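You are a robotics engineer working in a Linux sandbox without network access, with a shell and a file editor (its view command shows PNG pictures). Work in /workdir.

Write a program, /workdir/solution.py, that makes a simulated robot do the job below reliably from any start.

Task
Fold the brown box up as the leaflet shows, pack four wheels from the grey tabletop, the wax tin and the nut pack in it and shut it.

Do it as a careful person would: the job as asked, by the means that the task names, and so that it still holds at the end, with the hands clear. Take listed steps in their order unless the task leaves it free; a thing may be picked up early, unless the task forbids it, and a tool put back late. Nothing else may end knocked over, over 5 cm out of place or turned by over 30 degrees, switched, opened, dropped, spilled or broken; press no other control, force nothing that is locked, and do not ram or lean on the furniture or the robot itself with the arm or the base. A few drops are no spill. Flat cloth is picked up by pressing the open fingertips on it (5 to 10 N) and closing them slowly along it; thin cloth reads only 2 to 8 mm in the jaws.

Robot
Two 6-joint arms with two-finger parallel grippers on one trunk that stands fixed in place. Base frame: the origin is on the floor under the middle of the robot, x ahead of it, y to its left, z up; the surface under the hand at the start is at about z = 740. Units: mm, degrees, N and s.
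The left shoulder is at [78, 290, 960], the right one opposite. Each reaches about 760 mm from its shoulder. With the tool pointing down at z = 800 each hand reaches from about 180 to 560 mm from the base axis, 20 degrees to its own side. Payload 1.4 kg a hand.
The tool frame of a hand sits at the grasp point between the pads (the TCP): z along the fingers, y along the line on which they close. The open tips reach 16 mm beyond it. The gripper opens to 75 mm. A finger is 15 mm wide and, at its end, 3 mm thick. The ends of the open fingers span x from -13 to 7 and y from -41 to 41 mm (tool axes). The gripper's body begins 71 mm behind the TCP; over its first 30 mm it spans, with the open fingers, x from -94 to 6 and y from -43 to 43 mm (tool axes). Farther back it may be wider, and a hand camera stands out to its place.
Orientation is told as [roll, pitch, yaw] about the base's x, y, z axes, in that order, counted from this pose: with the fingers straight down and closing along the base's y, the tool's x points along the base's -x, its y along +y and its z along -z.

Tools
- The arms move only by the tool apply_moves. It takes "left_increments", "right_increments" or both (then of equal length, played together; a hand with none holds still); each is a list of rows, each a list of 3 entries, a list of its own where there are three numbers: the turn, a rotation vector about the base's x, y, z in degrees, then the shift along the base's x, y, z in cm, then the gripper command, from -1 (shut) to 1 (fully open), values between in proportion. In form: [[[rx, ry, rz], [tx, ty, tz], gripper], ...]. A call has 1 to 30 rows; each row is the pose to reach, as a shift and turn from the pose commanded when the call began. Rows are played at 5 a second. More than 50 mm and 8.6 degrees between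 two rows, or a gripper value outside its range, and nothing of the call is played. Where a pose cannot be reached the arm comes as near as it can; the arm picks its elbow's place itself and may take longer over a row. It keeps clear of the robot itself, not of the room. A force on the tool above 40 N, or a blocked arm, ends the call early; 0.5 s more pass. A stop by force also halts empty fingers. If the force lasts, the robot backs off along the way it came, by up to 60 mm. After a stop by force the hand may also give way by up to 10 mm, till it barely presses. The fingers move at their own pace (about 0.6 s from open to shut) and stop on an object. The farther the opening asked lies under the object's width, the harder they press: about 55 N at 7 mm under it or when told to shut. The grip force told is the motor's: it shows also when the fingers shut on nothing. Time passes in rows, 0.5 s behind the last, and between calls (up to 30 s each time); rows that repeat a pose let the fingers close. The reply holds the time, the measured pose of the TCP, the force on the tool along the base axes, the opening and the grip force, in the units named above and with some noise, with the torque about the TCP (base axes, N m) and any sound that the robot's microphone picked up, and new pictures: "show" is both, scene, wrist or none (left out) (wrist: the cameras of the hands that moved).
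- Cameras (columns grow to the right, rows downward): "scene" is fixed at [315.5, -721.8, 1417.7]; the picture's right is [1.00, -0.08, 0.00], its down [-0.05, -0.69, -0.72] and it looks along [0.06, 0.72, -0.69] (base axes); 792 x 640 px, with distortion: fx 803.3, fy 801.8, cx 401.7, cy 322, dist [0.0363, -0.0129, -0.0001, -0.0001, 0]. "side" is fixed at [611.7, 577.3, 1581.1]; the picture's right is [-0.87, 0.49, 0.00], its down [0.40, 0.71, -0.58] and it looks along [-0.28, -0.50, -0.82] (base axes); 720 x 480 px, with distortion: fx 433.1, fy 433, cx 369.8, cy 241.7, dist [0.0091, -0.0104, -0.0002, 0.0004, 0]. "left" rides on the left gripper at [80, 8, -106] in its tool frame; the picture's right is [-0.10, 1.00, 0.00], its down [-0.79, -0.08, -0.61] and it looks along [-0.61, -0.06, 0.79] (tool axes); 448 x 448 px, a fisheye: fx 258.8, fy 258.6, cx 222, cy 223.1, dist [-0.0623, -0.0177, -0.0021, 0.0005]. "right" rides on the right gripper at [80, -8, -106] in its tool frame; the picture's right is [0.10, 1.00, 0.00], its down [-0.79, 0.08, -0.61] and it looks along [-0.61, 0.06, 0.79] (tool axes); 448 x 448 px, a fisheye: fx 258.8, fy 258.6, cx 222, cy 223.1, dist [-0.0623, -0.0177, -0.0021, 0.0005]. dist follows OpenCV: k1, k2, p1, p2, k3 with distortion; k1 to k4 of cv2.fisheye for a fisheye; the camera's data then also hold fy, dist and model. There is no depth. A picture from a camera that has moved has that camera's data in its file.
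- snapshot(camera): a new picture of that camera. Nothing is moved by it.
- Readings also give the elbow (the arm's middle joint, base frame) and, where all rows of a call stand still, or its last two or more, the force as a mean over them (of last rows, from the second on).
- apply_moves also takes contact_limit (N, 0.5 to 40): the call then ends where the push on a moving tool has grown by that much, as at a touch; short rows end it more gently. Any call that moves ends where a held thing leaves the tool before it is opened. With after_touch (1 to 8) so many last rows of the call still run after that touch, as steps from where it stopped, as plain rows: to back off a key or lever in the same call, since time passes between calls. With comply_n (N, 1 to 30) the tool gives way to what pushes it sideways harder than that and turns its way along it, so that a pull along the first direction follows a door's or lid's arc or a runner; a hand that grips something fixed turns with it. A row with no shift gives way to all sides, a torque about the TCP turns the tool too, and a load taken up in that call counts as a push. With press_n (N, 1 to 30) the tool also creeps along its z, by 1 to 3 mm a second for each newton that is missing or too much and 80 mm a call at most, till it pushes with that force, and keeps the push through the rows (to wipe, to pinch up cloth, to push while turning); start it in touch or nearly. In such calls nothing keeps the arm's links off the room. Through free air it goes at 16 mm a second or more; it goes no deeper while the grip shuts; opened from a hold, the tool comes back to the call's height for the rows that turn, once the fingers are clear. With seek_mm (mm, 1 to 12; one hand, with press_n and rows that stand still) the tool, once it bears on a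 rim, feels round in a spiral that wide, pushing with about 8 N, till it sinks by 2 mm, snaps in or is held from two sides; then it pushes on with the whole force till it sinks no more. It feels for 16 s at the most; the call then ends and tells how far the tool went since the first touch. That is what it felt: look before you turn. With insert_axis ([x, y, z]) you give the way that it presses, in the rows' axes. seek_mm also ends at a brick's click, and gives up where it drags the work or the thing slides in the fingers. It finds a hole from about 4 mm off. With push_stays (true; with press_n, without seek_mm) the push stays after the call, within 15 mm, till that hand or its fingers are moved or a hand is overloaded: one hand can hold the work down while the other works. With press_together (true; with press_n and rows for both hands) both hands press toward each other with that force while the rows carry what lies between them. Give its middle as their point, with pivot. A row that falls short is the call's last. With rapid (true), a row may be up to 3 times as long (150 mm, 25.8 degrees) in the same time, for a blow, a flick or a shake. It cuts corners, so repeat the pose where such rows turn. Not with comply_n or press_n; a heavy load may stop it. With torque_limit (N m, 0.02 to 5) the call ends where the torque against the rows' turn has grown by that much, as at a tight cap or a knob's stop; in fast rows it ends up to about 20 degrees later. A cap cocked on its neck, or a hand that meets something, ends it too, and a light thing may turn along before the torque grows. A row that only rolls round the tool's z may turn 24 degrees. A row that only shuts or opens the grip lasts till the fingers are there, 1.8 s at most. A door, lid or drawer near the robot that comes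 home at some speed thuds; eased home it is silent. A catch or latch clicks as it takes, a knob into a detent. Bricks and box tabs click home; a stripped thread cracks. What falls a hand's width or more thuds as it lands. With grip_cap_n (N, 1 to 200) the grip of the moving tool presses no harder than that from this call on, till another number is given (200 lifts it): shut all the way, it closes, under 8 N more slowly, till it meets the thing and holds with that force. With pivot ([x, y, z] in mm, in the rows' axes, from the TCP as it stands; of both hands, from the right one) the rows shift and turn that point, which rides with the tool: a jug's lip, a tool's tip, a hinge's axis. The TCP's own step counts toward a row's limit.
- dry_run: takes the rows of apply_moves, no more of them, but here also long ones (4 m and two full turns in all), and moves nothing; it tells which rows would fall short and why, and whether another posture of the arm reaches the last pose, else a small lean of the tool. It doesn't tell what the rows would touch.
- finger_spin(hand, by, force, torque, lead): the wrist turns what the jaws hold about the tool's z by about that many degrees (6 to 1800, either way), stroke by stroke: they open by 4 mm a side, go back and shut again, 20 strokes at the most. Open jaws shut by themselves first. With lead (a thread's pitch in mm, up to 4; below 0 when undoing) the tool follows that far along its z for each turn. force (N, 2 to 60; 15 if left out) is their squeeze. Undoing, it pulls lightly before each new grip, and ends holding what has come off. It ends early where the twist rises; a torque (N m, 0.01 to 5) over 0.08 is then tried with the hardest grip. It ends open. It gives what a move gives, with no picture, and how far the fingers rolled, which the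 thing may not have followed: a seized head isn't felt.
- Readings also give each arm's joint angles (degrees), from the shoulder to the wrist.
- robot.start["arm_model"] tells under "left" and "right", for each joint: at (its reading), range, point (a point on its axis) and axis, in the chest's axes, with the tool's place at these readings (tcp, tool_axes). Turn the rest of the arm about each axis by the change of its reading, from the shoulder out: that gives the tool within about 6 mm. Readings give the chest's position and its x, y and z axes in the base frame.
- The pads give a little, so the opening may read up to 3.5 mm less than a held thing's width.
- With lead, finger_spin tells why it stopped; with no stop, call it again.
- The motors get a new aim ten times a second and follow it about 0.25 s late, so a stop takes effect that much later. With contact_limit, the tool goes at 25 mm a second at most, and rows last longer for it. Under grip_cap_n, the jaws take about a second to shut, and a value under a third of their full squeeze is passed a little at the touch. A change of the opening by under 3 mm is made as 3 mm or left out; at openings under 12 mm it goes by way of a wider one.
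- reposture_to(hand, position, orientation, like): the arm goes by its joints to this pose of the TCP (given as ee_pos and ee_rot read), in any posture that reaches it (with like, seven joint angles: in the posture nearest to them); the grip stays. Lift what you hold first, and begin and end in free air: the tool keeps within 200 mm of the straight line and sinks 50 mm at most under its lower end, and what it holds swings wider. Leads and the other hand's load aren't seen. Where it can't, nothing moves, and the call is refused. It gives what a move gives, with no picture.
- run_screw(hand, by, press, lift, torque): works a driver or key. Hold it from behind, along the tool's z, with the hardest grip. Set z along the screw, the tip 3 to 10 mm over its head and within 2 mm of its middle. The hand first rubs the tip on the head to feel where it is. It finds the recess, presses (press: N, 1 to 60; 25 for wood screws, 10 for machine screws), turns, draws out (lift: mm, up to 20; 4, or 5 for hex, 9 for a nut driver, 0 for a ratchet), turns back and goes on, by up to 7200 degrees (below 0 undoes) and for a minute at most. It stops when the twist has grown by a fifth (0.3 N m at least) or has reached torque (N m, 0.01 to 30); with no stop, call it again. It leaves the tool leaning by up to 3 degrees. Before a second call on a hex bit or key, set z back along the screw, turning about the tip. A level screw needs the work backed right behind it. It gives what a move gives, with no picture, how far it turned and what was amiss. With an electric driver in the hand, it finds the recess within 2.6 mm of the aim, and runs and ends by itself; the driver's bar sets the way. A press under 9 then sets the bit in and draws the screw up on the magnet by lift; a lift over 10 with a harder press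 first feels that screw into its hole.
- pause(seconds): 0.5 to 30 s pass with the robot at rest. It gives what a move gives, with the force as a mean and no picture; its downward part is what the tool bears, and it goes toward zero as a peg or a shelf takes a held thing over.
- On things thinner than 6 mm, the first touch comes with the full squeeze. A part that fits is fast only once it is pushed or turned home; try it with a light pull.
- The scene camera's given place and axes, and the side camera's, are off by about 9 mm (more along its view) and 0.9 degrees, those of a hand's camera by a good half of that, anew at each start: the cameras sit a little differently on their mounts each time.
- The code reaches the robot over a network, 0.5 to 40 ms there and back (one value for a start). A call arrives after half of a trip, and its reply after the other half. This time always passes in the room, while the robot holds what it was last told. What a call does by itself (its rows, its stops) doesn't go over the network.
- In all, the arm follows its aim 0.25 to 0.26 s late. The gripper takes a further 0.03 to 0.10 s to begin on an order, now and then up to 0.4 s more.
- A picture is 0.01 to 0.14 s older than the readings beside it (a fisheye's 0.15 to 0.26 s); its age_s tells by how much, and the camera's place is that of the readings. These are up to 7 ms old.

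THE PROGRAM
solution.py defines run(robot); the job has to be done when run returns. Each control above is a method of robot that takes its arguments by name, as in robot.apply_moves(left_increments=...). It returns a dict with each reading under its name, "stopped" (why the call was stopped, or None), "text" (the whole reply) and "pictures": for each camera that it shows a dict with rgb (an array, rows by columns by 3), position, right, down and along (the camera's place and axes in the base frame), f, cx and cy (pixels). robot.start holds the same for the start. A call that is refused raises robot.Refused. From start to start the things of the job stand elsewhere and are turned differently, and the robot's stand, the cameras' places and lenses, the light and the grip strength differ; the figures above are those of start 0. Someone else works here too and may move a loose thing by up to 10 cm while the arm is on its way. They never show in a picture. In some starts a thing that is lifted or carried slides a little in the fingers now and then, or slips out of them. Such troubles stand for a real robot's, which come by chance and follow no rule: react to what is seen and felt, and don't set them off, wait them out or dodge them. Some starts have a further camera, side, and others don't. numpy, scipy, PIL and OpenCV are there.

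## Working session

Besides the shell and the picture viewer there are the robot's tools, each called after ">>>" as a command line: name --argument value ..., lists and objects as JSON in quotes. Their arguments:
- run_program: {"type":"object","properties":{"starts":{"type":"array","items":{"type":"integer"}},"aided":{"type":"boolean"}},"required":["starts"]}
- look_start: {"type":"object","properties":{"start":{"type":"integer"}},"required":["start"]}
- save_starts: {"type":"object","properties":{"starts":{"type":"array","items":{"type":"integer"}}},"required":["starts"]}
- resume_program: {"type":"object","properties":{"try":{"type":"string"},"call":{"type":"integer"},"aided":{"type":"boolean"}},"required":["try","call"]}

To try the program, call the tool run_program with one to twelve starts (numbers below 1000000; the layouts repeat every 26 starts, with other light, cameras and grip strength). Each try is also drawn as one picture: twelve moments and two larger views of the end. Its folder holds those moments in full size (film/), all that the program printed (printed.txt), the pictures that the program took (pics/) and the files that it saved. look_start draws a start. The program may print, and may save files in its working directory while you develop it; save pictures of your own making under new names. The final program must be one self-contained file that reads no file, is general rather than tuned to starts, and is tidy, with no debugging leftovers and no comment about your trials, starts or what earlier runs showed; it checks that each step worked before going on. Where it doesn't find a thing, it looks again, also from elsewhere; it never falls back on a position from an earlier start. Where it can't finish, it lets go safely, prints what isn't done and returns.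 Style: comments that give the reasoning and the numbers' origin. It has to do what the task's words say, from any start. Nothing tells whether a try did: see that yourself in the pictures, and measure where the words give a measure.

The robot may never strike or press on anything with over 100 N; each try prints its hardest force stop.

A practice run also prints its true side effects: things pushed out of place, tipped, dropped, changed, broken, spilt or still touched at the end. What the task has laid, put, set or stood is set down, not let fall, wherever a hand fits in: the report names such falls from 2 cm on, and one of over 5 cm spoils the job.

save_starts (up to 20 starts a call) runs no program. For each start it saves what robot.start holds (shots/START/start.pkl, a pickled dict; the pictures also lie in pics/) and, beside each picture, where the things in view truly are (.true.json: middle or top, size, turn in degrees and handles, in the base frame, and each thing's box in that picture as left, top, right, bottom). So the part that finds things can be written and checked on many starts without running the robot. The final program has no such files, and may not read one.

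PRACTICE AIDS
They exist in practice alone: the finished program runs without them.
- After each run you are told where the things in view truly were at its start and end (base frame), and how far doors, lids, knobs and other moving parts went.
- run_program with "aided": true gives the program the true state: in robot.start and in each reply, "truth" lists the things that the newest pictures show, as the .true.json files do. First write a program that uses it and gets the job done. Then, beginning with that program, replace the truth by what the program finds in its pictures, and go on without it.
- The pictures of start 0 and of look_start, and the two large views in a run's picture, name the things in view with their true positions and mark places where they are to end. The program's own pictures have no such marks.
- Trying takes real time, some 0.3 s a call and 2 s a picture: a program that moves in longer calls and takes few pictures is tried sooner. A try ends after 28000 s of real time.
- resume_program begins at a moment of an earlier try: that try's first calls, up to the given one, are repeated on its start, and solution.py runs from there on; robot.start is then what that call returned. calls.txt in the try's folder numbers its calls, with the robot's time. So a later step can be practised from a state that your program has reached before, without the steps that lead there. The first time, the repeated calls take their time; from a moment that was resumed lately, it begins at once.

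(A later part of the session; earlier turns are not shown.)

>>> run_program --starts '[1041,1043,1045,1048,1050,1051,1052,1054,1055,1058,1060,1063]'

```text
start 1041: the program ran to its end; ended at 1324 s after 592 calls; force stops 0; side effects: none; picture: runs/066_start1041/film.png
truly, at the start (base frame, mm): brown box middle [322.0, -38.0, 741.0], turned -81.0 degrees; wheel middle [465.0, 195.0, 754.0], turned -56.0 degrees; brown box inside top [324.0, -38.0, 743.0], turned -81.0 degrees; wheel middle [386.0, 333.0, 754.0], turned -80.0 degrees; wheel middle [477.0, 322.0, 754.0], turned -33.0 degrees; wheel middle [313.0, 191.0, 754.0], turned -80.0 degrees; wax tin middle [403.0, -371.0, 753.0], turned -153.0 degrees; nut pack middle [600.0, -276.0, 751.0], turned -4.0 degrees; brown box right side middle [343.0, -173.0, 741.0], turned to 0.0 degrees (shut 90.0, open 0.0); brown box left back ear middle [406.0, 112.0, 741.0], turned to 0.0 degrees (shut 90.0, open 0.0); brown box right back ear middle [448.0, -157.0, 741.0], turned to 0.0 degrees (shut 90.0, open 0.0); brown box left side middle [302.0, 96.0, 741.0], turned to 0.0 degrees (shut 90.0, open 0.0); brown box right front ear middle [237.0, -189.0, 741.0], turned to -0.0 degrees (shut 90.0, open 0.0); brown box back wall middle [427.0, -22.0, 741.0], turned to -0.0 degrees (shut 90.0, open 0.0); brown box left lid wing middle [511.0, 118.0, 741.0], turned to 0.0 degrees (shut 90.0, open 0.0); brown box front wall middle [217.0, -55.0, 741.0], turned to -0.0 degrees (shut 90.0, open 0.0)
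truly, at the end (base frame, mm): brown box middle [420.0, -21.0, 741.0], turned 154.0 degrees; brown box inside top [419.0, -23.0, 743.0], turned 154.0 degrees; brown box right side middle [320.0, 28.0, 766.0], turned to 89.7 degrees (shut 90.0, open 0.0); brown box right lid wing middle [322.0, 22.0, 768.0], turned to 90.7 degrees (shut 90.0, open 0.0); brown box wall top middle [455.0, 49.0, 791.0], turned to 86.6 degrees (shut 90.0, open 0.0); brown box front wall middle [456.0, 52.0, 766.0], turned to 89.4 degrees (shut 90.0, open 0.0); brown box inner wall middle [453.0, 46.0, 767.0], turned to 92.5 degrees (shut 90.0, open 0.0); brown box lid flap middle [451.0, 42.0, 764.0], turned to 84.9 degrees (shut 90.0, open 0.0); brown box lid middle [417.0, -27.0, 787.0], turned to 94.8 degrees (shut 90.0, open 0.0); brown box back wall middle [384.0, -95.0, 766.0], turned to 87.6 degrees (shut 90.0, open 0.0); brown box left side middle [520.0, -70.0, 766.0], turned to 89.7 degrees (shut 90.0, open 0.0); leaflet middle [684.0, 343.0, 873.0], turned -80.0 degrees
truly, parts that move: brown box right side turns from 90 (shut) to 0 (open) degrees: 0 at the start, 0 to 140.7 on the way, 89.7 at the end; brown box left back ear turns from 90 (shut) to 0 (open) degrees: 0 at the start, -5.6 to 163.5 on the way, 89.6 at the end; brown box right back ear turns from 90 (shut) to 0 (open) degrees: 0 at the start, -12 to 160.5 on the way, 89.6 at the end; brown box left side turns from 90 (shut) to 0 (open) degrees: 0 at the start, 0 to 138.2 on the way, 89.7 at the end; brown box right front ear turns from 90 (shut) to 0 (open) degrees: -0 at the start, -9.8 to 156.4 on the way, 89.6 at the end; brown box back wall turns from 90 (shut) to 0 (open) degrees: -0 at the start, -1.6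 to 87.7 on the way, 87.6 at the end; brown box left lid wing turns from 90 (shut) to 0 (open) degrees: 0 at the start, 0 to 154.4 on the way, 89.7 at the end; brown box front wall turns from 90 (shut) to 0 (open) degrees: -0 at the start, -0 to 91.3 on the way, 89.4 at the end
Done: the box is folded, packed and shut.

start 1043: the program ran to its end; ended at 1345 s after 600 calls; force stops 0; side effects: none; picture: runs/066_start1043/film.png
truly, at the start (base frame, mm): brown box middle [352.0, -44.0, 741.0], turned -104.0 degrees; wheel middle [429.0, 179.0, 754.0], turned -75.0 degrees; brown box inside top [354.0, -44.0, 743.0], turned -104.0 degrees; wheel middle [318.0, 186.0, 754.0], turned -103.0 degrees; wheel middle [257.0, 307.0, 754.0], turned -54.0 degrees; wheel middle [392.0, 328.0, 754.0], turned -75.0 degrees; wax tin middle [230.0, -290.0, 753.0], turned -179.0 degrees; nut pack middle [401.0, -328.0, 751.0], turned 100.0 degrees; brown box front wall middle [249.0, -19.0, 741.0], turned to -0.0 degrees (shut 90.0, open 0.0); brown box right side middle [320.0, -176.0, 741.0], turned to 0.0 degrees (shut 90.0, open 0.0); brown box wall top middle [222.0, -12.0, 741.0], turned to -0.0 degrees (shut 90.0, open 0.0); brown box right front ear middle [216.0, -151.0, 741.0], turned to -0.0 degrees (shut 90.0, open 0.0); brown box back wall middle [456.0, -69.0, 741.0], turned to -0.0 degrees (shut 90.0, open 0.0); brown box inner wall middle [195.0, -6.0, 741.0], turned to -0.0 degrees (shut 90.0, open 0.0); brown box right back ear middle [423.0, -201.0, 741.0], turned to 0.0 degrees (shut 90.0, open 0.0); brown box left side middle [384.0, 88.0, 741.0], turned to 0.0 degrees (shut 90.0, open 0.0)
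truly, at the end (base frame, mm): brown box right side middle [327.0, 17.0, 766.0], turned to 89.7 degrees (shut 90.0, open 0.0); brown box right lid wing middle [329.0, 11.0, 769.0], turned to 90.8 degrees (shut 90.0, open 0.0); brown box wall top middle [462.0, 38.0, 791.0], turned to 85.0 degrees (shut 90.0, open 0.0); brown box front wall middle [463.0, 41.0, 766.0], turned to 89.4 degrees (shut 90.0, open 0.0); brown box inner wall middle [460.0, 35.0, 767.0], turned to 94.1 degrees (shut 90.0, open 0.0); brown box lid flap middle [458.0, 31.0, 766.0], turned to 85.6 degrees (shut 90.0, open 0.0); brown box lid middle [424.0, -39.0, 788.0], turned to 94.1 degrees (shut 90.0, open 0.0); brown box back wall middle [391.0, -106.0, 766.0], turned to 87.6 degrees (shut 90.0, open 0.0); leaflet middle [641.0, 362.0, 873.0], turned -74.0 degrees; brown box left lid wing middle [521.0, -84.0, 769.0], turned to 89.7 degrees (shut 90.0, open 0.0); brown box left side middle [527.0, -82.0, 766.0], turned to 89.7 degrees (shut 90.0, open 0.0)
truly, parts that move: brown box front wall turns from 90 (shut) to 0 (open) degrees: -0 at the start, -0 to 91.3 on the way, 89.4 at the end; brown box right side turns from 90 (shut) to 0 (open) degrees: 0 at the start, 0 to 140.8 on the way, 89.7 at the end; brown box wall top turns from 90 (shut) to 0 (open) degrees: -0 at the start, -0 to 93.3 on the way, 85 at the end; brown box right front ear turns from 90 (shut) to 0 (open) degrees: -0 at the start, -10 to 158 on the way, 89.6 at the end; brown box back wall turns from 90 (shut) to 0 (open) degrees: -0 at the start, -1.6 to 87.8 on the way, 87.6 at the end; brown box inner wall turns from 90 (shut) to 0 (open) degrees: -0 at the start, -0 to 110.7 on the way, 94.1 at the end; brown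 box right back ear turns from 90 (shut) to 0 (open) degrees: 0 at the start, -12.3 to 163.8 on the way, 94.5 at the end; brown box left side turns from 90 (shut) to 0 (open) degrees: 0 at the start, 0 to 139 on the way, 89.7 at the end
Done: the box is folded, packed and shut.

start 1045: the program ran to its end; ended at 1350 s after 598 calls; force stops 0; side effects: none; picture: runs/066_start1045/film.png
truly, at the start (base frame, mm): brown box middle [439.0, 23.0, 741.0], turned -98.0 degrees; wheel middle [470.0, 291.0, 754.0], turned -54.0 degrees; brown box inside top [440.0, 23.0, 743.0], turned -98.0 degrees; wheel middle [518.0, 417.0, 754.0], turned -27.0 degrees; wheel middle [345.0, 385.0, 754.0], turned -78.0 degrees; wheel middle [353.0, 274.0, 754.0], turned -63.0 degrees; wax tin middle [409.0, -253.0, 753.0], turned 144.0 degrees; nut pack middle [629.0, -227.0, 751.0], turned -140.0 degrees; brown box left front ear middle [350.0, 172.0, 741.0], turned to -0.0 degrees (shut 90.0, open 0.0); brown box left side middle [457.0, 158.0, 741.0], turned to 0.0 degrees (shut 90.0, open 0.0); brown box left back ear middle [562.0, 143.0, 741.0], turned to 0.0 degrees (shut 90.0, open 0.0); brown box wall top middle [306.0, 41.0, 741.0], turned to -0.0 degrees (shut 90.0, open 0.0); brown box front wall middle [333.0, 37.0, 741.0], turned to -0.0 degrees (shut 90.0, open 0.0); brown box inner wall middle [279.0, 45.0, 741.0], turned to -0.0 degrees (shut 90.0, open 0.0); brown box right front ear middle [314.0, -97.0, 741.0], turned to -0.0 degrees (shut 90.0, open 0.0); brown box right side middle [420.0, -112.0, 741.0], turned to 0.0 degrees (shut 90.0, open 0.0)
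truly, at the end (base frame, mm): brown box middle [422.0, -34.0, 741.0], turned 153.0 degrees; brown box right side middle [322.0, 16.0, 766.0], turned to 89.9 degrees (shut 90.0, open 0.0); brown box right lid wing middle [324.0, 10.0, 769.0], turned to 90.2 degrees (shut 90.0, open 0.0); brown box wall top middle [457.0, 36.0, 791.0], turned to 87.5 degrees (shut 90.0, open 0.0); brown box front wall middle [459.0, 39.0, 766.0], turned to 89.4 degrees (shut 90.0, open 0.0); brown box inner wall middle [455.0, 32.0, 767.0], turned to 91.7 degrees (shut 90.0, open 0.0); brown box lid flap middle [454.0, 28.0, 766.0], turned to 86.3 degrees (shut 90.0, open 0.0); brown box lid middle [419.0, -40.0, 788.0], turned to 93.6 degrees (shut 90.0, open 0.0); brown box back wall middle [384.0, -108.0, 766.0], turned to 88.0 degrees (shut 90.0, open 0.0); brown box left lid wing middle [515.0, -87.0, 769.0], turned to 89.8 degrees (shut 90.0, open 0.0); brown box left side middle [521.0, -85.0, 766.0], turned to 89.7 degrees (shut 90.0, open 0.0)
truly, parts that move: brown box left front ear turns from 90 (shut) to 0 (open) degrees: -0 at the start, -6.8 to 158 on the way, 89.6 at the end; brown box left side turns from 90 (shut) to 0 (open) degrees: 0 at the start, 0 to 139.3 on the way, 89.7 at the end; brown box left back ear turns from 90 (shut) to 0 (open) degrees: 0 at the start, -7.1 to 161.1 on the way, 93.1 at the end; brown box wall top turns from 90 (shut) to 0 (open) degrees: -0 at the start, -0 to 92.6 on the way, 87.5 at the end; brown box front wall turns from 90 (shut) to 0 (open) degrees: -0 at the start, -0 to 91.4 on the way, 89.4 at the end; brown box inner wall turns from 90 (shut) to 0 (open) degrees: -0 at the start, -0 to 110.3 on the way, 91.7 at the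 end; brown box right front ear turns from 90 (shut) to 0 (open) degrees: -0 at the start, -11.6 to 158.7 on the way, 89.6 at the end; brown box right side turns from 90 (shut) to 0 (open) degrees: 0 at the start, 0 to 141.6 on the way, 89.9 at the end
Done: the box is folded, packed and shut.

start 1048: the program ran to its end; ended at 1325 s after 591 calls; force stops 0; side effects: none; picture: runs/066_start1048/film.png
truly, at the start (base frame, mm): brown box middle [381.0, 33.0, 741.0], turned -114.0 degrees; wheel middle [518.0, 223.0, 754.0], turned -62.0 degrees; brown box inside top [383.0, 33.0, 743.0], turned -114.0 degrees; wheel middle [291.0, 335.0, 754.0], turned -34.0 degrees; wheel middle [410.0, 240.0, 754.0], turned -90.0 degrees; wheel middle [474.0, 331.0, 754.0], turned -21.0 degrees; wax tin middle [410.0, -370.0, 753.0], turned -66.0 degrees; nut pack middle [346.0, -250.0, 751.0], turned -172.0 degrees; brown box right front ear middle [227.0, -47.0, 741.0], turned to -0.0 degrees (shut 90.0, open 0.0); brown box right side middle [325.0, -91.0, 741.0], turned to 0.0 degrees (shut 90.0, open 0.0); brown box left front ear middle [339.0, 201.0, 741.0], turned to -0.0 degrees (shut 90.0, open 0.0); brown box front wall middle [284.0, 77.0, 741.0], turned to -0.0 degrees (shut 90.0, open 0.0); brown box wall top middle [259.0, 88.0, 741.0], turned to -0.0 degrees (shut 90.0, open 0.0); brown box left side middle [437.0, 157.0, 741.0], turned to 0.0 degrees (shut 90.0, open 0.0); brown box inner wall middle [234.0, 99.0, 741.0], turned to -0.0 degrees (shut 90.0, open 0.0); brown box right back ear middle [422.0, -134.0, 741.0], turned to 0.0 degrees (shut 90.0, open 0.0)
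truly, at the end (base frame, mm): brown box right side middle [337.0, 16.0, 766.0], turned to 89.8 degrees (shut 90.0, open 0.0); brown box right lid wing middle [339.0, 10.0, 769.0], turned to 90.3 degrees (shut 90.0, open 0.0); brown box wall top middle [472.0, 37.0, 791.0], turned to 85.4 degrees (shut 90.0, open 0.0); brown box front wall middle [473.0, 40.0, 766.0], turned to 89.4 degrees (shut 90.0, open 0.0); brown box inner wall middle [470.0, 33.0, 767.0], turned to 93.7 degrees (shut 90.0, open 0.0); brown box lid flap middle [468.0, 29.0, 766.0], turned to 85.9 degrees (shut 90.0, open 0.0); brown box lid middle [434.0, -40.0, 788.0], turned to 93.9 degrees (shut 90.0, open 0.0); brown box back wall middle [400.0, -108.0, 766.0], turned to 87.8 degrees (shut 90.0, open 0.0); brown box left back ear middle [478.0, -140.0, 766.0], turned to 92.1 degrees (shut 90.0, open 0.0); brown box left lid wing middle [531.0, -85.0, 769.0], turned to 90.1 degrees (shut 90.0, open 0.0); brown box left side middle [537.0, -83.0, 766.0], turned to 89.8 degrees (shut 90.0, open 0.0)
truly, parts that move: brown box right front ear turns from 90 (shut) to 0 (open) degrees: -0 at the start, -9.9 to 157.7 on the way, 89.6 at the end; brown box right side turns from 90 (shut) to 0 (open) degrees: 0 at the start, 0 to 140.8 on the way, 89.8 at the end; brown box left front ear turns from 90 (shut) to 0 (open) degrees: -0 at the start, -6.8 to 157.7 on the way, 89.6 at the end; brown box front wall turns from 90 (shut) to 0 (open) degrees: -0 at the start, -0 to 91.4 on the way, 89.4 at the end; brown box wall top turns from 90 (shut) to 0 (open) degrees: -0 at the start, -0 to 91.2 on the way, 85.4 at the end; brown box left side turns from 90 (shut) to 0 (open) degrees: 0 at the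 start, 0 to 139.1 on the way, 89.8 at the end; brown box inner wall turns from 90 (shut) to 0 (open) degrees: -0 at the start, -0 to 111.5 on the way, 93.7 at the end; brown box right back ear turns from 90 (shut) to 0 (open) degrees: 0 at the start, -12.1 to 163.1 on the way, 92.1 at the end
Done: the box is folded, packed and shut.

start 1050: the program ran to its end; ended at 1359 s after 601 calls; force stops 0; side effects: none; picture: runs/066_start1050/film.png
truly, at the start (base frame, mm): brown box middle [379.0, -74.0, 741.0], turned -103.0 degrees; wheel middle [237.0, 154.0, 754.0], turned -100.0 degrees; brown box inside top [380.0, -74.0, 743.0], turned -103.0 degrees; wheel middle [377.0, 264.0, 754.0], turned -28.0 degrees; wheel middle [276.0, 275.0, 754.0], turned -59.0 degrees; wheel middle [415.0, 145.0, 754.0], turned -56.0 degrees; wax tin middle [539.0, -361.0, 753.0], turned -146.0 degrees; nut pack middle [277.0, -376.0, 751.0], turned 104.0 degrees; brown box left front ear middle [304.0, 83.0, 741.0], turned to -0.0 degrees (shut 90.0, open 0.0); brown box right front ear middle [243.0, -182.0, 741.0], turned to -0.0 degrees (shut 90.0, open 0.0); brown box right side middle [348.0, -207.0, 741.0], turned to 0.0 degrees (shut 90.0, open 0.0); brown box left side middle [409.0, 59.0, 741.0], turned to 0.0 degrees (shut 90.0, open 0.0); brown box front wall middle [275.0, -50.0, 741.0], turned to -0.0 degrees (shut 90.0, open 0.0); brown box wall top middle [248.0, -44.0, 741.0], turned to -0.0 degrees (shut 90.0, open 0.0); brown box inner wall middle [221.0, -38.0, 741.0], turned to -0.0 degrees (shut 90.0, open 0.0); brown box right back ear middle [451.0, -230.0, 741.0], turned to 0.0 degrees (shut 90.0, open 0.0)
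truly, at the end (base frame, mm): brown box inside top [428.0, -25.0, 743.0], turned 155.0 degrees; brown box right side middle [328.0, 24.0, 766.0], turned to 89.7 degrees (shut 90.0, open 0.0); brown box right lid wing middle [331.0, 18.0, 769.0], turned to 90.6 degrees (shut 90.0, open 0.0); brown box wall top middle [463.0, 47.0, 791.0], turned to 85.7 degrees (shut 90.0, open 0.0); brown box front wall middle [464.0, 50.0, 766.0], turned to 89.4 degrees (shut 90.0, open 0.0); brown box inner wall middle [461.0, 44.0, 767.0], turned to 93.4 degrees (shut 90.0, open 0.0); brown box lid flap middle [459.0, 40.0, 765.0], turned to 85.7 degrees (shut 90.0, open 0.0); brown box lid middle [426.0, -30.0, 788.0], turned to 94.1 degrees (shut 90.0, open 0.0); brown box back wall middle [394.0, -98.0, 766.0], turned to 87.8 degrees (shut 90.0, open 0.0); leaflet middle [666.0, 310.0, 873.0], turned -78.0 degrees; brown box left side middle [530.0, -71.0, 766.0], turned to 89.7 degrees (shut 90.0, open 0.0)
truly, parts that move: brown box left front ear turns from 90 (shut) to 0 (open) degrees: -0 at the start, -6.5 to 158.3 on the way, 89.6 at the end; brown box right front ear turns from 90 (shut) to 0 (open) degrees: -0 at the start, -11.7 to 156.3 on the way, 89.6 at the end; brown box right side turns from 90 (shut) to 0 (open) degrees: 0 at the start, 0 to 141.6 on the way, 89.7 at the end; brown box left side turns from 90 (shut) to 0 (open) degrees: 0 at the start, 0 to 138.8 on the way, 89.7 at the end; brown box front wall turns from 90 (shut) to 0 (open) degrees: -0 at the start, -0 to 91.4 on the way, 89.4 at the end; brown box wall top turns from 90 (shut) to 0 (open) degrees: -0 at the start, -0 to 91.1 on the way, 85.7 at the end; brown box inner wall turns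 from 90 (shut) to 0 (open) degrees: -0 at the start, -0 to 111.8 on the way, 93.4 at the end; brown box right back ear turns from 90 (shut) to 0 (open) degrees: 0 at the start, -13.9 to 162.5 on the way, 91.5 at the end
Done: the box is folded, packed and shut.

start 1051: the program ran to its end; ended at 1350 s after 603 calls; force stops 0; side effects: none; picture: runs/066_start1051/film.png
truly, at the start (base frame, mm): brown box middle [392.0, 13.0, 741.0], turned -87.0 degrees; wheel middle [404.0, 256.0, 754.0], turned -85.0 degrees; brown box inside top [394.0, 13.0, 743.0], turned -87.0 degrees; wheel middle [487.0, 393.0, 754.0], turned -7.0 degrees; wheel middle [361.0, 405.0, 754.0], turned -107.0 degrees; wheel middle [532.0, 248.0, 754.0], turned -68.0 degrees; wax tin middle [378.0, -293.0, 753.0], turned -62.0 degrees; nut pack middle [493.0, -237.0, 751.0], turned -32.0 degrees; brown box wall top middle [258.0, 5.0, 741.0], turned to -0.0 degrees (shut 90.0, open 0.0); brown box front wall middle [286.0, 7.0, 741.0], turned to -0.0 degrees (shut 90.0, open 0.0); brown box inner wall middle [231.0, 4.0, 741.0], turned to -0.0 degrees (shut 90.0, open 0.0); brown box right front ear middle [292.0, -129.0, 741.0], turned to -0.0 degrees (shut 90.0, open 0.0); brown box right side middle [400.0, -123.0, 741.0], turned to 0.0 degrees (shut 90.0, open 0.0); brown box left front ear middle [277.0, 143.0, 741.0], turned to -0.0 degrees (shut 90.0, open 0.0); brown box left side middle [384.0, 149.0, 741.0], turned to 0.0 degrees (shut 90.0, open 0.0); brown box back wall middle [498.0, 19.0, 741.0], turned to -0.0 degrees (shut 90.0, open 0.0)
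truly, at the end (base frame, mm): brown box right side middle [330.0, 23.0, 766.0], turned to 89.8 degrees (shut 90.0, open 0.0); brown box right lid wing middle [333.0, 17.0, 769.0], turned to 90.8 degrees (shut 90.0, open 0.0); brown box wall top middle [465.0, 46.0, 791.0], turned to 85.8 degrees (shut 90.0, open 0.0); brown box front wall middle [466.0, 49.0, 766.0], turned to 89.4 degrees (shut 90.0, open 0.0); brown box inner wall middle [463.0, 43.0, 767.0], turned to 93.3 degrees (shut 90.0, open 0.0); brown box lid flap middle [461.0, 39.0, 765.0], turned to 85.4 degrees (shut 90.0, open 0.0); brown box lid middle [428.0, -31.0, 788.0], turned to 94.4 degrees (shut 90.0, open 0.0); brown box back wall middle [396.0, -100.0, 766.0], turned to 87.8 degrees (shut 90.0, open 0.0); brown box left side middle [532.0, -73.0, 766.0], turned to 89.8 degrees (shut 90.0, open 0.0)
truly, parts that move: brown box wall top turns from 90 (shut) to 0 (open) degrees: -0 at the start, -0 to 89.9 on the way, 85.8 at the end; brown box front wall turns from 90 (shut) to 0 (open) degrees: -0 at the start, -0 to 91.4 on the way, 89.4 at the end; brown box inner wall turns from 90 (shut) to 0 (open) degrees: -0 at the start, -0 to 110.9 on the way, 93.3 at the end; brown box right front ear turns from 90 (shut) to 0 (open) degrees: -0 at the start, -10.6 to 157.1 on the way, 89.6 at the end; brown box right side turns from 90 (shut) to 0 (open) degrees: 0 at the start, 0 to 141.1 on the way, 89.8 at the end; brown box left front ear turns from 90 (shut) to 0 (open) degrees: -0 at the start, -6.5 to 157.1 on the way, 89.6 at the end; brown box left side turns from 90 (shut) to 0 (open) degrees: 0 at the start, 0 to 138.9 on the way, 89.8 at the end; brown box back wall turns from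 90 (shut) to 0 (open) degrees: -0 at the start, -0.6 to 88.1 on the way, 87.8 at the end
trying again, since the nut pack is not between the jaws
Done: the box is folded, packed and shut.

start 1052: the program ran to its end; ended at 1390 s after 628 calls; force stops 0; side effects: none; picture: runs/066_start1052/film.png
truly, at the start (base frame, mm): brown box middle [305.0, -173.0, 741.0], turned -94.0 degrees; wheel middle [253.0, 171.0, 754.0], turned -43.0 degrees; brown box inside top [307.0, -173.0, 743.0], turned -94.0 degrees; wheel middle [440.0, 60.0, 754.0], turned -57.0 degrees; wheel middle [399.0, 193.0, 754.0], turned -60.0 degrees; wheel middle [306.0, 40.0, 754.0], turned -100.0 degrees; wax tin middle [379.0, -391.0, 753.0], turned -101.0 degrees; nut pack middle [486.0, -402.0, 751.0], turned -73.0 degrees; brown box right side middle [295.0, -309.0, 741.0], turned to 0.0 degrees (shut 90.0, open 0.0); brown box right back ear middle [400.0, -317.0, 741.0], turned to 0.0 degrees (shut 90.0, open 0.0); brown box back wall middle [411.0, -181.0, 741.0], turned to -0.0 degrees (shut 90.0, open 0.0); brown box left side middle [315.0, -38.0, 741.0], turned to 0.0 degrees (shut 90.0, open 0.0); brown box right front ear middle [188.0, -301.0, 741.0], turned to -0.0 degrees (shut 90.0, open 0.0); brown box left front ear middle [208.0, -30.0, 741.0], turned to -0.0 degrees (shut 90.0, open 0.0); brown box front wall middle [199.0, -165.0, 741.0], turned to -0.0 degrees (shut 90.0, open 0.0); brown box right lid wing middle [505.0, -315.0, 741.0], turned to 0.0 degrees (shut 90.0, open 0.0)
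truly, at the end (base frame, mm): brown box inside top [430.0, -31.0, 743.0], turned 155.0 degrees; brown box right side middle [330.0, 19.0, 766.0], turned to 89.8 degrees (shut 90.0, open 0.0); brown box right lid wing middle [331.0, 13.0, 768.0], turned to 87.9 degrees (shut 90.0, open 0.0); brown box wall top middle [464.0, 42.0, 791.0], turned to 85.9 degrees (shut 90.0, open 0.0); brown box front wall middle [465.0, 45.0, 766.0], turned to 89.4 degrees (shut 90.0, open 0.0); brown box inner wall middle [462.0, 38.0, 767.0], turned to 93.3 degrees (shut 90.0, open 0.0); brown box lid flap middle [461.0, 34.0, 764.0], turned to 85.3 degrees (shut 90.0, open 0.0); brown box lid middle [428.0, -35.0, 787.0], turned to 94.4 degrees (shut 90.0, open 0.0); brown box back wall middle [395.0, -104.0, 766.0], turned to 87.8 degrees (shut 90.0, open 0.0); leaflet middle [643.0, 295.0, 873.0], turned -85.0 degrees; brown box left side middle [531.0, -77.0, 766.0], turned to 89.8 degrees (shut 90.0, open 0.0)
truly, parts that move: brown box right side turns from 90 (shut) to 0 (open) degrees: 0 at the start, 0 to 141.6 on the way, 89.8 at the end; brown box right back ear turns from 90 (shut) to 0 (open) degrees: 0 at the start, -14.1 to 162.2 on the way, 91.7 at the end; brown box back wall turns from 90 (shut) to 0 (open) degrees: -0 at the start, -1.7 to 88 on the way, 87.8 at the end; brown box left side turns from 90 (shut) to 0 (open) degrees: 0 at the start, 0 to 137.8 on the way, 89.8 at the end; brown box right front ear turns from 90 (shut) to 0 (open) degrees: -0 at the start, -11.7 to 156.8 on the way, 89.6 at the end; brown box left front ear turns from 90 (shut) to 0 (open) degrees: -0 at the start, -4.9 to 158.6 on the way, 89.6 at the end; brown box front wall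 turns from 90 (shut) to 0 (open) degrees: -0 at the start, -0 to 91.4 on the way, 89.4 at the end; brown box right lid wing turns from 90 (shut) to 0 (open) degrees: 0 at the start, 0 to 155.7 on the way, 87.9 at the end
Done: the box is folded, packed and shut.

start 1054: the program ran to its end; ended at 258 s after 159 calls; force stops 0; side effects: none; picture: runs/066_start1054/film.png
truly, at the start (base frame, mm): brown box middle [385.0, -47.0, 741.0], turned -87.0 degrees; wheel middle [429.0, 190.0, 754.0], turned -25.0 degrees; brown box inside top [387.0, -47.0, 743.0], turned -87.0 degrees; wheel middle [419.0, 325.0, 754.0], turned -67.0 degrees; wheel middle [323.0, 283.0, 754.0], turned -86.0 degrees; wheel middle [254.0, 176.0, 754.0], turned -104.0 degrees; wax tin middle [265.0, -263.0, 753.0], turned -103.0 degrees; nut pack middle [306.0, -368.0, 751.0], turned -23.0 degrees; brown box front wall middle [279.0, -53.0, 741.0], turned to -0.0 degrees (shut 90.0, open 0.0); brown box right front ear middle [285.0, -189.0, 741.0], turned to -0.0 degrees (shut 90.0, open 0.0); brown box wall top middle [251.0, -55.0, 741.0], turned to -0.0 degrees (shut 90.0, open 0.0); brown box left front ear middle [270.0, 82.0, 741.0], turned to -0.0 degrees (shut 90.0, open 0.0); brown box inner wall middle [224.0, -56.0, 741.0], turned to -0.0 degrees (shut 90.0, open 0.0); brown box right side middle [393.0, -183.0, 741.0], turned to 0.0 degrees (shut 90.0, open 0.0); brown box left side middle [377.0, 89.0, 741.0], turned to 0.0 degrees (shut 90.0, open 0.0); brown box back wall middle [491.0, -41.0, 741.0], turned to -0.0 degrees (shut 90.0, open 0.0)
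truly, at the end (base frame, mm): brown box middle [385.0, -47.0, 741.0], turned -87.0 degrees; wheel middle [439.0, 244.0, 754.0], turned -29.0 degrees; brown box inside top [387.0, -47.0, 743.0], turned -87.0 degrees; wheel middle [278.0, 365.0, 754.0], turned 26.0 degrees; wheel middle [323.0, 283.0, 754.0], turned -86.0 degrees; wax tin middle [195.0, -335.0, 753.0], turned -108.0 degrees; nut pack middle [326.0, -404.0, 751.0], turned -112.0 degrees; wheel middle [419.0, 325.0, 754.0], turned -67.0 degrees; brown box left front ear middle [270.0, 82.0, 741.0], turned to -0.0 degrees (shut 90.0, open 0.0); brown box left side middle [377.0, 89.0, 741.0], turned to 0.0 degrees (shut 90.0, open 0.0); brown box right front ear middle [285.0, -189.0, 741.0], turned to -0.0 degrees (shut 90.0, open 0.0); brown box right side middle [393.0, -183.0, 741.0], turned to 0.0 degrees (shut 90.0, open 0.0); brown box left back ear middle [483.0, 94.0, 741.0], turned to 0.0 degrees (shut 90.0, open 0.0); brown box front wall middle [279.0, -53.0, 741.0], turned to -0.0 degrees (shut 90.0, open 0.0); brown box wall top middle [251.0, -55.0, 741.0], turned to -0.0 degrees (shut 90.0, open 0.0); brown box inner wall middle [224.0, -56.0, 741.0], turned to -0.0 degrees (shut 90.0, open 0.0)
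truly, parts that move: brown box front wall turns from 90 (shut) to 0 (open) degrees: -0 at the start, -0 to -0 on the way, -0 at the end; brown box right front ear turns from 90 (shut) to 0 (open) degrees: -0 at the start, -0 to -0 on the way, -0 at the end; brown box wall top turns from 90 (shut) to 0 (open) degrees: -0 at the start, -0 to -0 on the way, -0 at the end; brown box left front ear turns from 90 (shut) to 0 (open) degrees: -0 at the start, -0 to -0 on the way, -0 at the end; brown box inner wall turns from 90 (shut) to 0 (open) degrees: -0 at the start, -0 to -0 on the way, -0 at the end; brown box right side turns from 90 (shut) to 0 (open) degrees: 0 at the start, 0 to 0 on the way, 0 at the end; brown box left side turns from 90 (shut) to 0 (open) degrees: 0 at the start, 0 to 0 on the way, 0 at the end; brown box back wall turns from 90 (shut) to 0 (open) degrees: -0 at the start, -0 to -0 on the way, -0 at the end
ght hand out of reach, approached as far as the arm can: row 7 (row 7: the arm would meet the robot's body; short by 4.0 mm and 0.0 degrees)
trying again, since a move was stopped: right hand out of reach, approached as far as the arm can: row 5 (row 5: the arm would meet the robot's body; short by 16.0 mm and 3.0 degrees)
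trying again, since a move was stopped: right hand out of reach, approached as far as the arm can: row 5 (row 5: the arm would meet the robot's body; short by 9.0 mm and 2.0 degrees)
trying again, since a move was stopped: right hand out of reach, approached as far as the arm can: row 5 (row 5: the arm would meet the robot's body; short by 10.0 mm and 2.0 degrees)
trying again, since a move was stopped: right hand out of reach, approached as far as the arm can: row 5 (row 5: the arm would meet the robot's body; short by 9.0 mm and 2.0 degrees)
while the right hand let go, a move was stopped: right hand out of reach, approached as far as the arm can: row 5 (row 5: the arm would meet the robot's body; short by 3.0 mm and 0.0 degrees)
while the right hand let go, a move was stopped: right hand out of reach, approached as far as the arm can: row 4 (row 4: the arm would meet the robot's body; short by 3.0 mm and 1.0 degrees)
trying again, since a move was stopped: right hand out of reach, approached as far as the arm can: row 6 (row 6: the arm would meet the robot's body; short by 4.0 mm and 1.0 degrees)
trying again, since a move was stopped: right hand out of reach, approached as far as the arm can: row 5 (row 5: the arm would meet the robot's body; short by 14.0 mm and 3.0 degrees)
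trying again, since a move was stopped: right hand out of reach, approached as far as the arm can: row 5 (row 5: the arm would meet the robot's body; short by 7.0 mm and 1.0 degrees)
trying again, since a move was stopped: right hand out of reach, approached as far as the arm can: row 5 (row 5: the arm would meet the robot's body; short by 7.0 mm and 1.0 degrees)
Could not make room for folding: the table could not be cleared for folding.
Not done: make room for folding; fold the right side up; fold the left side up; fold the right front ear in; fold the left front ear in; fold and lock the front wall; fold the right back ear in; fold the left back ear in; raise the back wall and the lid; fold the right wing; fold the left wing; fold the lid's flap; turn the box for packing; pack the wheels, the wax tin and the nut pack; turn the box for shutting; shut the lid.

start 1055: the program ran to its end; ended at 1333 s after 600 calls; force stops 0; side effects: none; picture: runs/066_start1055/film.png
truly, at the start (base frame, mm): brown box middle [314.0, -47.0, 741.0], turned -78.0 degrees; wheel middle [492.0, 292.0, 754.0], turned -46.0 degrees; brown box inside top [316.0, -46.0, 743.0], turned -78.0 degrees; wheel middle [388.0, 302.0, 754.0], turned -71.0 degrees; wheel middle [317.0, 185.0, 754.0], turned -72.0 degrees; wheel middle [465.0, 195.0, 754.0], turned -56.0 degrees; wax tin middle [373.0, -273.0, 753.0], turned 117.0 degrees; nut pack middle [593.0, -316.0, 751.0], turned -70.0 degrees; brown box right side middle [344.0, -180.0, 741.0], turned to 0.0 degrees (shut 90.0, open 0.0); brown box front wall middle [211.0, -69.0, 741.0], turned to -0.0 degrees (shut 90.0, open 0.0); brown box back wall middle [418.0, -24.0, 741.0], turned to -0.0 degrees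 (shut 90.0, open 0.0); brown box wall top middle [183.0, -75.0, 741.0], turned to -0.0 degrees (shut 90.0, open 0.0); brown box right back ear middle [447.0, -157.0, 741.0], turned to 0.0 degrees (shut 90.0, open 0.0); brown box right front ear middle [239.0, -203.0, 741.0], turned to -0.0 degrees (shut 90.0, open 0.0); brown box inner wall middle [157.0, -81.0, 741.0], turned to -0.0 degrees (shut 90.0, open 0.0); brown box left side middle [285.0, 86.0, 741.0], turned to 0.0 degrees (shut 90.0, open 0.0)
truly, at the end (base frame, mm): brown box inside top [421.0, -34.0, 743.0], turned 153.0 degrees; brown box right side middle [322.0, 18.0, 766.0], turned to 89.7 degrees (shut 90.0, open 0.0); brown box right lid wing middle [324.0, 12.0, 768.0], turned to 88.6 degrees (shut 90.0, open 0.0); brown box wall top middle [457.0, 38.0, 791.0], turned to 86.2 degrees (shut 90.0, open 0.0); brown box front wall middle [459.0, 41.0, 766.0], turned to 89.4 degrees (shut 90.0, open 0.0); brown box inner wall middle [456.0, 35.0, 767.0], turned to 93.0 degrees (shut 90.0, open 0.0); brown box lid flap middle [454.0, 31.0, 764.0], turned to 85.4 degrees (shut 90.0, open 0.0); brown box lid middle [419.0, -38.0, 787.0], turned to 94.3 degrees (shut 90.0, open 0.0); brown box back wall middle [385.0, -106.0, 766.0], turned to 87.9 degrees (shut 90.0, open 0.0); leaflet middle [677.0, 340.0, 873.0], turned -81.0 degrees; brown box left side middle [522.0, -82.0, 766.0], turned to 89.7 degrees (shut 90.0, open 0.0)
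truly, parts that move: brown box right side turns from 90 (shut) to 0 (open) degrees: 0 at the start, 0 to 141.4 on the way, 89.7 at the end; brown box front wall turns from 90 (shut) to 0 (open) degrees: -0 at the start, -0 to 91.3 on the way, 89.4 at the end; brown box back wall turns from 90 (shut) to 0 (open) degrees: -0 at the start, -1.6 to 88.1 on the way, 87.9 at the end; brown box wall top turns from 90 (shut) to 0 (open) degrees: -0 at the start, -0 to 91.8 on the way, 86.2 at the end; brown box right back ear turns from 90 (shut) to 0 (open) degrees: 0 at the start, -13.3 to 164.4 on the way, 92.4 at the end; brown box right front ear turns from 90 (shut) to 0 (open) degrees: -0 at the start, -11.3 to 155.6 on the way, 89.6 at the end; brown box inner wall turns from 90 (shut) to 0 (open) degrees: -0 at the start, -0 to 111.2 on the way, 93 at the end; brown box left side turns from 90 (shut) to 0 (open) degrees: 0 at the start, 0 to 139.2 on the way, 89.7 at the end
Done: the box is folded, packed and shut.

start 1058: the program ran to its end; ended at 1356 s after 600 calls; force stops 0; side effects: none; picture: runs/066_start1058/film.png
truly, at the start (base frame, mm): brown box middle [318.0, -8.0, 741.0], turned -89.0 degrees; wheel middle [461.0, 366.0, 754.0], turned -66.0 degrees; brown box inside top [320.0, -8.0, 743.0], turned -89.0 degrees; wheel middle [317.0, 309.0, 754.0], turned -54.0 degrees; wheel middle [265.0, 203.0, 754.0], turned -77.0 degrees; wheel middle [468.0, 241.0, 754.0], turned -55.0 degrees; wax tin middle [308.0, -276.0, 753.0], turned 166.0 degrees; nut pack middle [397.0, -317.0, 751.0], turned 1.0 degrees; brown box front wall middle [212.0, -10.0, 741.0], turned to -0.0 degrees (shut 90.0, open 0.0); brown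 box wall top middle [184.0, -11.0, 741.0], turned to -0.0 degrees (shut 90.0, open 0.0); brown box right side middle [321.0, -144.0, 741.0], turned to 0.0 degrees (shut 90.0, open 0.0); brown box right front ear middle [214.0, -146.0, 741.0], turned to -0.0 degrees (shut 90.0, open 0.0); brown box inner wall middle [156.0, -11.0, 741.0], turned to -0.0 degrees (shut 90.0, open 0.0); brown box back wall middle [424.0, -5.0, 741.0], turned to -0.0 degrees (shut 90.0, open 0.0); brown box right back ear middle [427.0, -141.0, 741.0], turned to 0.0 degrees (shut 90.0, open 0.0); brown box left side middle [315.0, 129.0, 741.0], turned to 0.0 degrees (shut 90.0, open 0.0)
truly, at the end (base frame, mm): brown box inside top [417.0, -13.0, 743.0], turned 157.0 degrees; brown box right side middle [315.0, 33.0, 766.0], turned to 89.7 degrees (shut 90.0, open 0.0); brown box right lid wing middle [318.0, 27.0, 768.0], turned to 91.0 degrees (shut 90.0, open 0.0); brown box wall top middle [449.0, 61.0, 791.0], turned to 87.6 degrees (shut 90.0, open 0.0); brown box front wall middle [450.0, 64.0, 766.0], turned to 89.4 degrees (shut 90.0, open 0.0); brown box inner wall middle [447.0, 58.0, 767.0], turned to 91.6 degrees (shut 90.0, open 0.0); brown box lid flap middle [445.0, 53.0, 764.0], turned to 84.8 degrees (shut 90.0, open 0.0); brown box lid middle [415.0, -18.0, 787.0], turned to 94.9 degrees (shut 90.0, open 0.0); brown box back wall middle [385.0, -87.0, 766.0], turned to 87.6 degrees (shut 90.0, open 0.0); brown box left back ear middle [464.0, -116.0, 766.0], turned to 89.6 degrees (shut 90.0, open 0.0); brown box left lid wing middle [514.0, -57.0, 768.0], turned to 90.2 degrees (shut 90.0, open 0.0); brown box left side middle [520.0, -55.0, 766.0], turned to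 89.7 degrees (shut 90.0, open 0.0)
truly, parts that move: brown box front wall turns from 90 (shut) to 0 (open) degrees: -0 at the start, -0 to 91.3 on the way, 89.4 at the end; brown box wall top turns from 90 (shut) to 0 (open) degrees: -0 at the start, -0.1 to 92.9 on the way, 87.6 at the end; brown box right side turns from 90 (shut) to 0 (open) degrees: 0 at the start, 0 to 141 on the way, 89.7 at the end; brown box right front ear turns from 90 (shut) to 0 (open) degrees: -0 at the start, -10.4 to 156.1 on the way, 89.6 at the end; brown box inner wall turns from 90 (shut) to 0 (open) degrees: -0 at the start, -0 to 110.4 on the way, 91.6 at the end; brown box back wall turns from 90 (shut) to 0 (open) degrees: -0 at the start, -1.7 to 87.6 on the way, 87.6 at the end; brown box right back ear turns from 90 (shut) to 0 (open) degrees: 0 at the start, -12.5 to 159.3 on the way, 89.6 at the end; brown box left side turns from 90 (shut) to 0 (open) degrees: 0 at the start, 0 to 138.3 on the way, 89.7 at the end
Done: the box is folded, packed and shut.

start 1060: the program ran to its end; ended at 1512 s after 676 calls; force stops 0; side effects: none; picture: runs/066_start1060/film.png
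truly, at the start (base frame, mm): brown box middle [399.0, -23.0, 741.0], turned -107.0 degrees; wheel middle [542.0, 283.0, 754.0], turned -27.0 degrees; brown box inside top [401.0, -23.0, 743.0], turned -107.0 degrees; wheel middle [550.0, 170.0, 754.0], turned -78.0 degrees; wheel middle [374.0, 299.0, 754.0], turned -40.0 degrees; wheel middle [442.0, 192.0, 754.0], turned -123.0 degrees; wax tin middle [620.0, -297.0, 753.0], turned -27.0 degrees; nut pack middle [481.0, -293.0, 751.0], turned 40.0 degrees; brown box right front ear middle [257.0, -122.0, 741.0], turned to -0.0 degrees (shut 90.0, open 0.0); brown box front wall middle [297.0, 8.0, 741.0], turned to -0.0 degrees (shut 90.0, open 0.0); brown box wall top middle [271.0, 16.0, 741.0], turned to -0.0 degrees (shut 90.0, open 0.0); brown box inner wall middle [244.0, 24.0, 741.0], turned to -0.0 degrees (shut 90.0, open 0.0); brown box right side middle [360.0, -153.0, 741.0], turned to 0.0 degrees (shut 90.0, open 0.0); brown box right back ear middle [461.0, -183.0, 741.0], turned to 0.0 degrees (shut 90.0, open 0.0); brown box left front ear middle [336.0, 139.0, 741.0], turned to -0.0 degrees (shut 90.0, open 0.0); brown box back wall middle [501.0, -53.0, 741.0], turned to -0.0 degrees (shut 90.0, open 0.0)
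truly, at the end (base frame, mm): brown box middle [435.0, -14.0, 741.0], turned 156.0 degrees; wheel middle [395.0, 35.0, 757.0], turned 144.0 degrees; brown box inside top [434.0, -15.0, 743.0], turned 156.0 degrees; wheel middle [503.0, -8.0, 757.0], turned 160.0 degrees; wheel middle [473.0, -66.0, 757.0], turned -144.0 degrees; wheel middle [372.0, -23.0, 757.0], turned -155.0 degrees; wax tin middle [440.0, 7.0, 756.0], turned -53.0 degrees; nut pack middle [415.0, -49.0, 754.0], turned 67.0 degrees; brown box right side middle [332.0, 31.0, 766.0], turned to 88.9 degrees (shut 90.0, open 0.0); brown box right lid wing middle [303.0, -48.0, 856.0], turned to 90.4 degrees (shut 90.0, open 0.0); brown box wall top middle [466.0, 58.0, 791.0], turned to 84.3 degrees (shut 90.0, open 0.0); brown box lid middle [394.0, -108.0, 856.0], turned to 46.1 degrees (shut 90.0, open 0.0); brown box lid flap middle [406.0, -81.0, 935.0], turned to 71.5 degrees (shut 90.0, open 0.0); brown box front wall middle [467.0, 61.0, 766.0], turned to 89.4 degrees (shut 90.0, open 0.0); brown box inner wall middle [464.0, 55.0, 767.0], turned to 94.8 degrees (shut 90.0, open 0.0); brown box left lid wing middle [499.0, -133.0, 856.0], turned to 90.0 degrees (shut 90.0, open 0.0)
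truly, parts that move: brown box right front ear turns from 90 (shut) to 0 (open) degrees: -0 at the start, -8.5 to 156.4 on the way, 89.6 at the end; brown box front wall turns from 90 (shut) to 0 (open) degrees: -0 at the start, -0 to 91.3 on the way, 89.4 at the end; brown box wall top turns from 90 (shut) to 0 (open) degrees: -0 at the start, -0 to 89.1 on the way, 84.3 at the end; brown box inner wall turns from 90 (shut) to 0 (open) degrees: -0 at the start, -0 to 111.9 on the way, 94.8 at the end; brown box right side turns from 90 (shut) to 0 (open) degrees: 0 at the start, 0 to 140.1 on the way, 88.9 at the end; brown box right back ear turns from 90 (shut) to 0 (open) degrees: 0 at the start, -10.4 to 161.1 on the way, 89.1 at the end; brown box left front ear turns from 90 (shut) to 0 (open) degrees: -0 at the start, -6.1 to 154.6 on the way, 89.6 at the end; brown box back wall turns from 90 (shut) to 0 (open) degrees: -0 at the start, -1.6 to 90.7 on the way, 64 at the end
Could not shut the lid: it did not work in 4 tries.
Not done: shut the lid.

start 1063: the program ran to its end; ended at 1373 s after 609 calls; force stops 0; side effects: none; picture: runs/066_start1063/film.png
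truly, at the start (base frame, mm): brown box middle [374.0, 26.0, 741.0], turned -122.0 degrees; wheel middle [519.0, 330.0, 754.0], turned -25.0 degrees; brown box inside top [375.0, 25.0, 743.0], turned -122.0 degrees; wheel middle [426.0, 321.0, 754.0], turned -97.0 degrees; wheel middle [491.0, 233.0, 754.0], turned -74.0 degrees; wheel middle [410.0, 240.0, 754.0], turned -90.0 degrees; wax tin middle [595.0, -299.0, 753.0], turned -30.0 degrees; nut pack middle [446.0, -372.0, 751.0], turned 153.0 degrees; brown box right side middle [301.0, -89.0, 741.0], turned to 0.0 degrees (shut 90.0, open 0.0); brown box right front ear middle [210.0, -32.0, 741.0], turned to -0.0 degrees (shut 90.0, open 0.0); brown box right back ear middle [391.0, -145.0, 741.0], turned to 0.0 degrees (shut 90.0, open 0.0); brown box front wall middle [284.0, 83.0, 741.0], turned to -0.0 degrees (shut 90.0, open 0.0); brown box wall top middle [260.0, 98.0, 741.0], turned to -0.0 degrees (shut 90.0, open 0.0); brown box inner wall middle [237.0, 112.0, 741.0], turned to -0.0 degrees (shut 90.0, open 0.0); brown box back wall middle [464.0, -31.0, 741.0], turned to -0.0 degrees (shut 90.0, open 0.0); brown box right lid wing middle [484.0, -193.0, 741.0], turned to 0.0 degrees (shut 90.0, open 0.0)
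truly, at the end (base frame, mm): brown box inside top [435.0, -28.0, 743.0], turned 154.0 degrees; brown box right side middle [335.0, 21.0, 766.0], turned to 89.8 degrees (shut 90.0, open 0.0); brown box right lid wing middle [338.0, 15.0, 769.0], turned to 91.2 degrees (shut 90.0, open 0.0); brown box wall top middle [470.0, 44.0, 791.0], turned to 85.1 degrees (shut 90.0, open 0.0); brown box front wall middle [471.0, 47.0, 766.0], turned to 89.4 degrees (shut 90.0, open 0.0); brown box inner wall middle [468.0, 41.0, 767.0], turned to 94.1 degrees (shut 90.0, open 0.0); brown box lid flap middle [466.0, 37.0, 764.0], turned to 85.5 degrees (shut 90.0, open 0.0); brown box lid middle [433.0, -33.0, 788.0], turned to 94.3 degrees (shut 90.0, open 0.0); brown box back wall middle [401.0, -101.0, 766.0], turned to 87.9 degrees (shut 90.0, open 0.0); brown box left side middle [537.0, -75.0, 766.0], turned to 89.8 degrees (shut 90.0, open 0.0)
truly, parts that move: brown box right side turns from 90 (shut) to 0 (open) degrees: 0 at the start, 0 to 140.3 on the way, 89.8 at the end; brown box right front ear turns from 90 (shut) to 0 (open) degrees: -0 at the start, -9 to 157.4 on the way, 89.6 at the end; brown box right back ear turns from 90 (shut) to 0 (open) degrees: 0 at the start, -11 to 161.8 on the way, 92.3 at the end; brown box front wall turns from 90 (shut) to 0 (open) degrees: -0 at the start, -0 to 91.4 on the way, 89.4 at the end; brown box wall top turns from 90 (shut) to 0 (open) degrees: -0 at the start, -0 to 90.1 on the way, 85.1 at the end; brown box inner wall turns from 90 (shut) to 0 (open) degrees: -0 at the start, -0 to 111.2 on the way, 94.1 at the end; brown box back wall turns from 90 (shut) to 0 (open) degrees: -0 at the start, -0.6 to 88.1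 on the way, 87.9 at the end; brown box right lid wing turns from 90 (shut) to 0 (open) degrees: 0 at the start, 0 to 156.1 on the way, 91.2 at the end
trying again, since the wheel is not between the jaws
Done: the box is folded, packed and shut.
```

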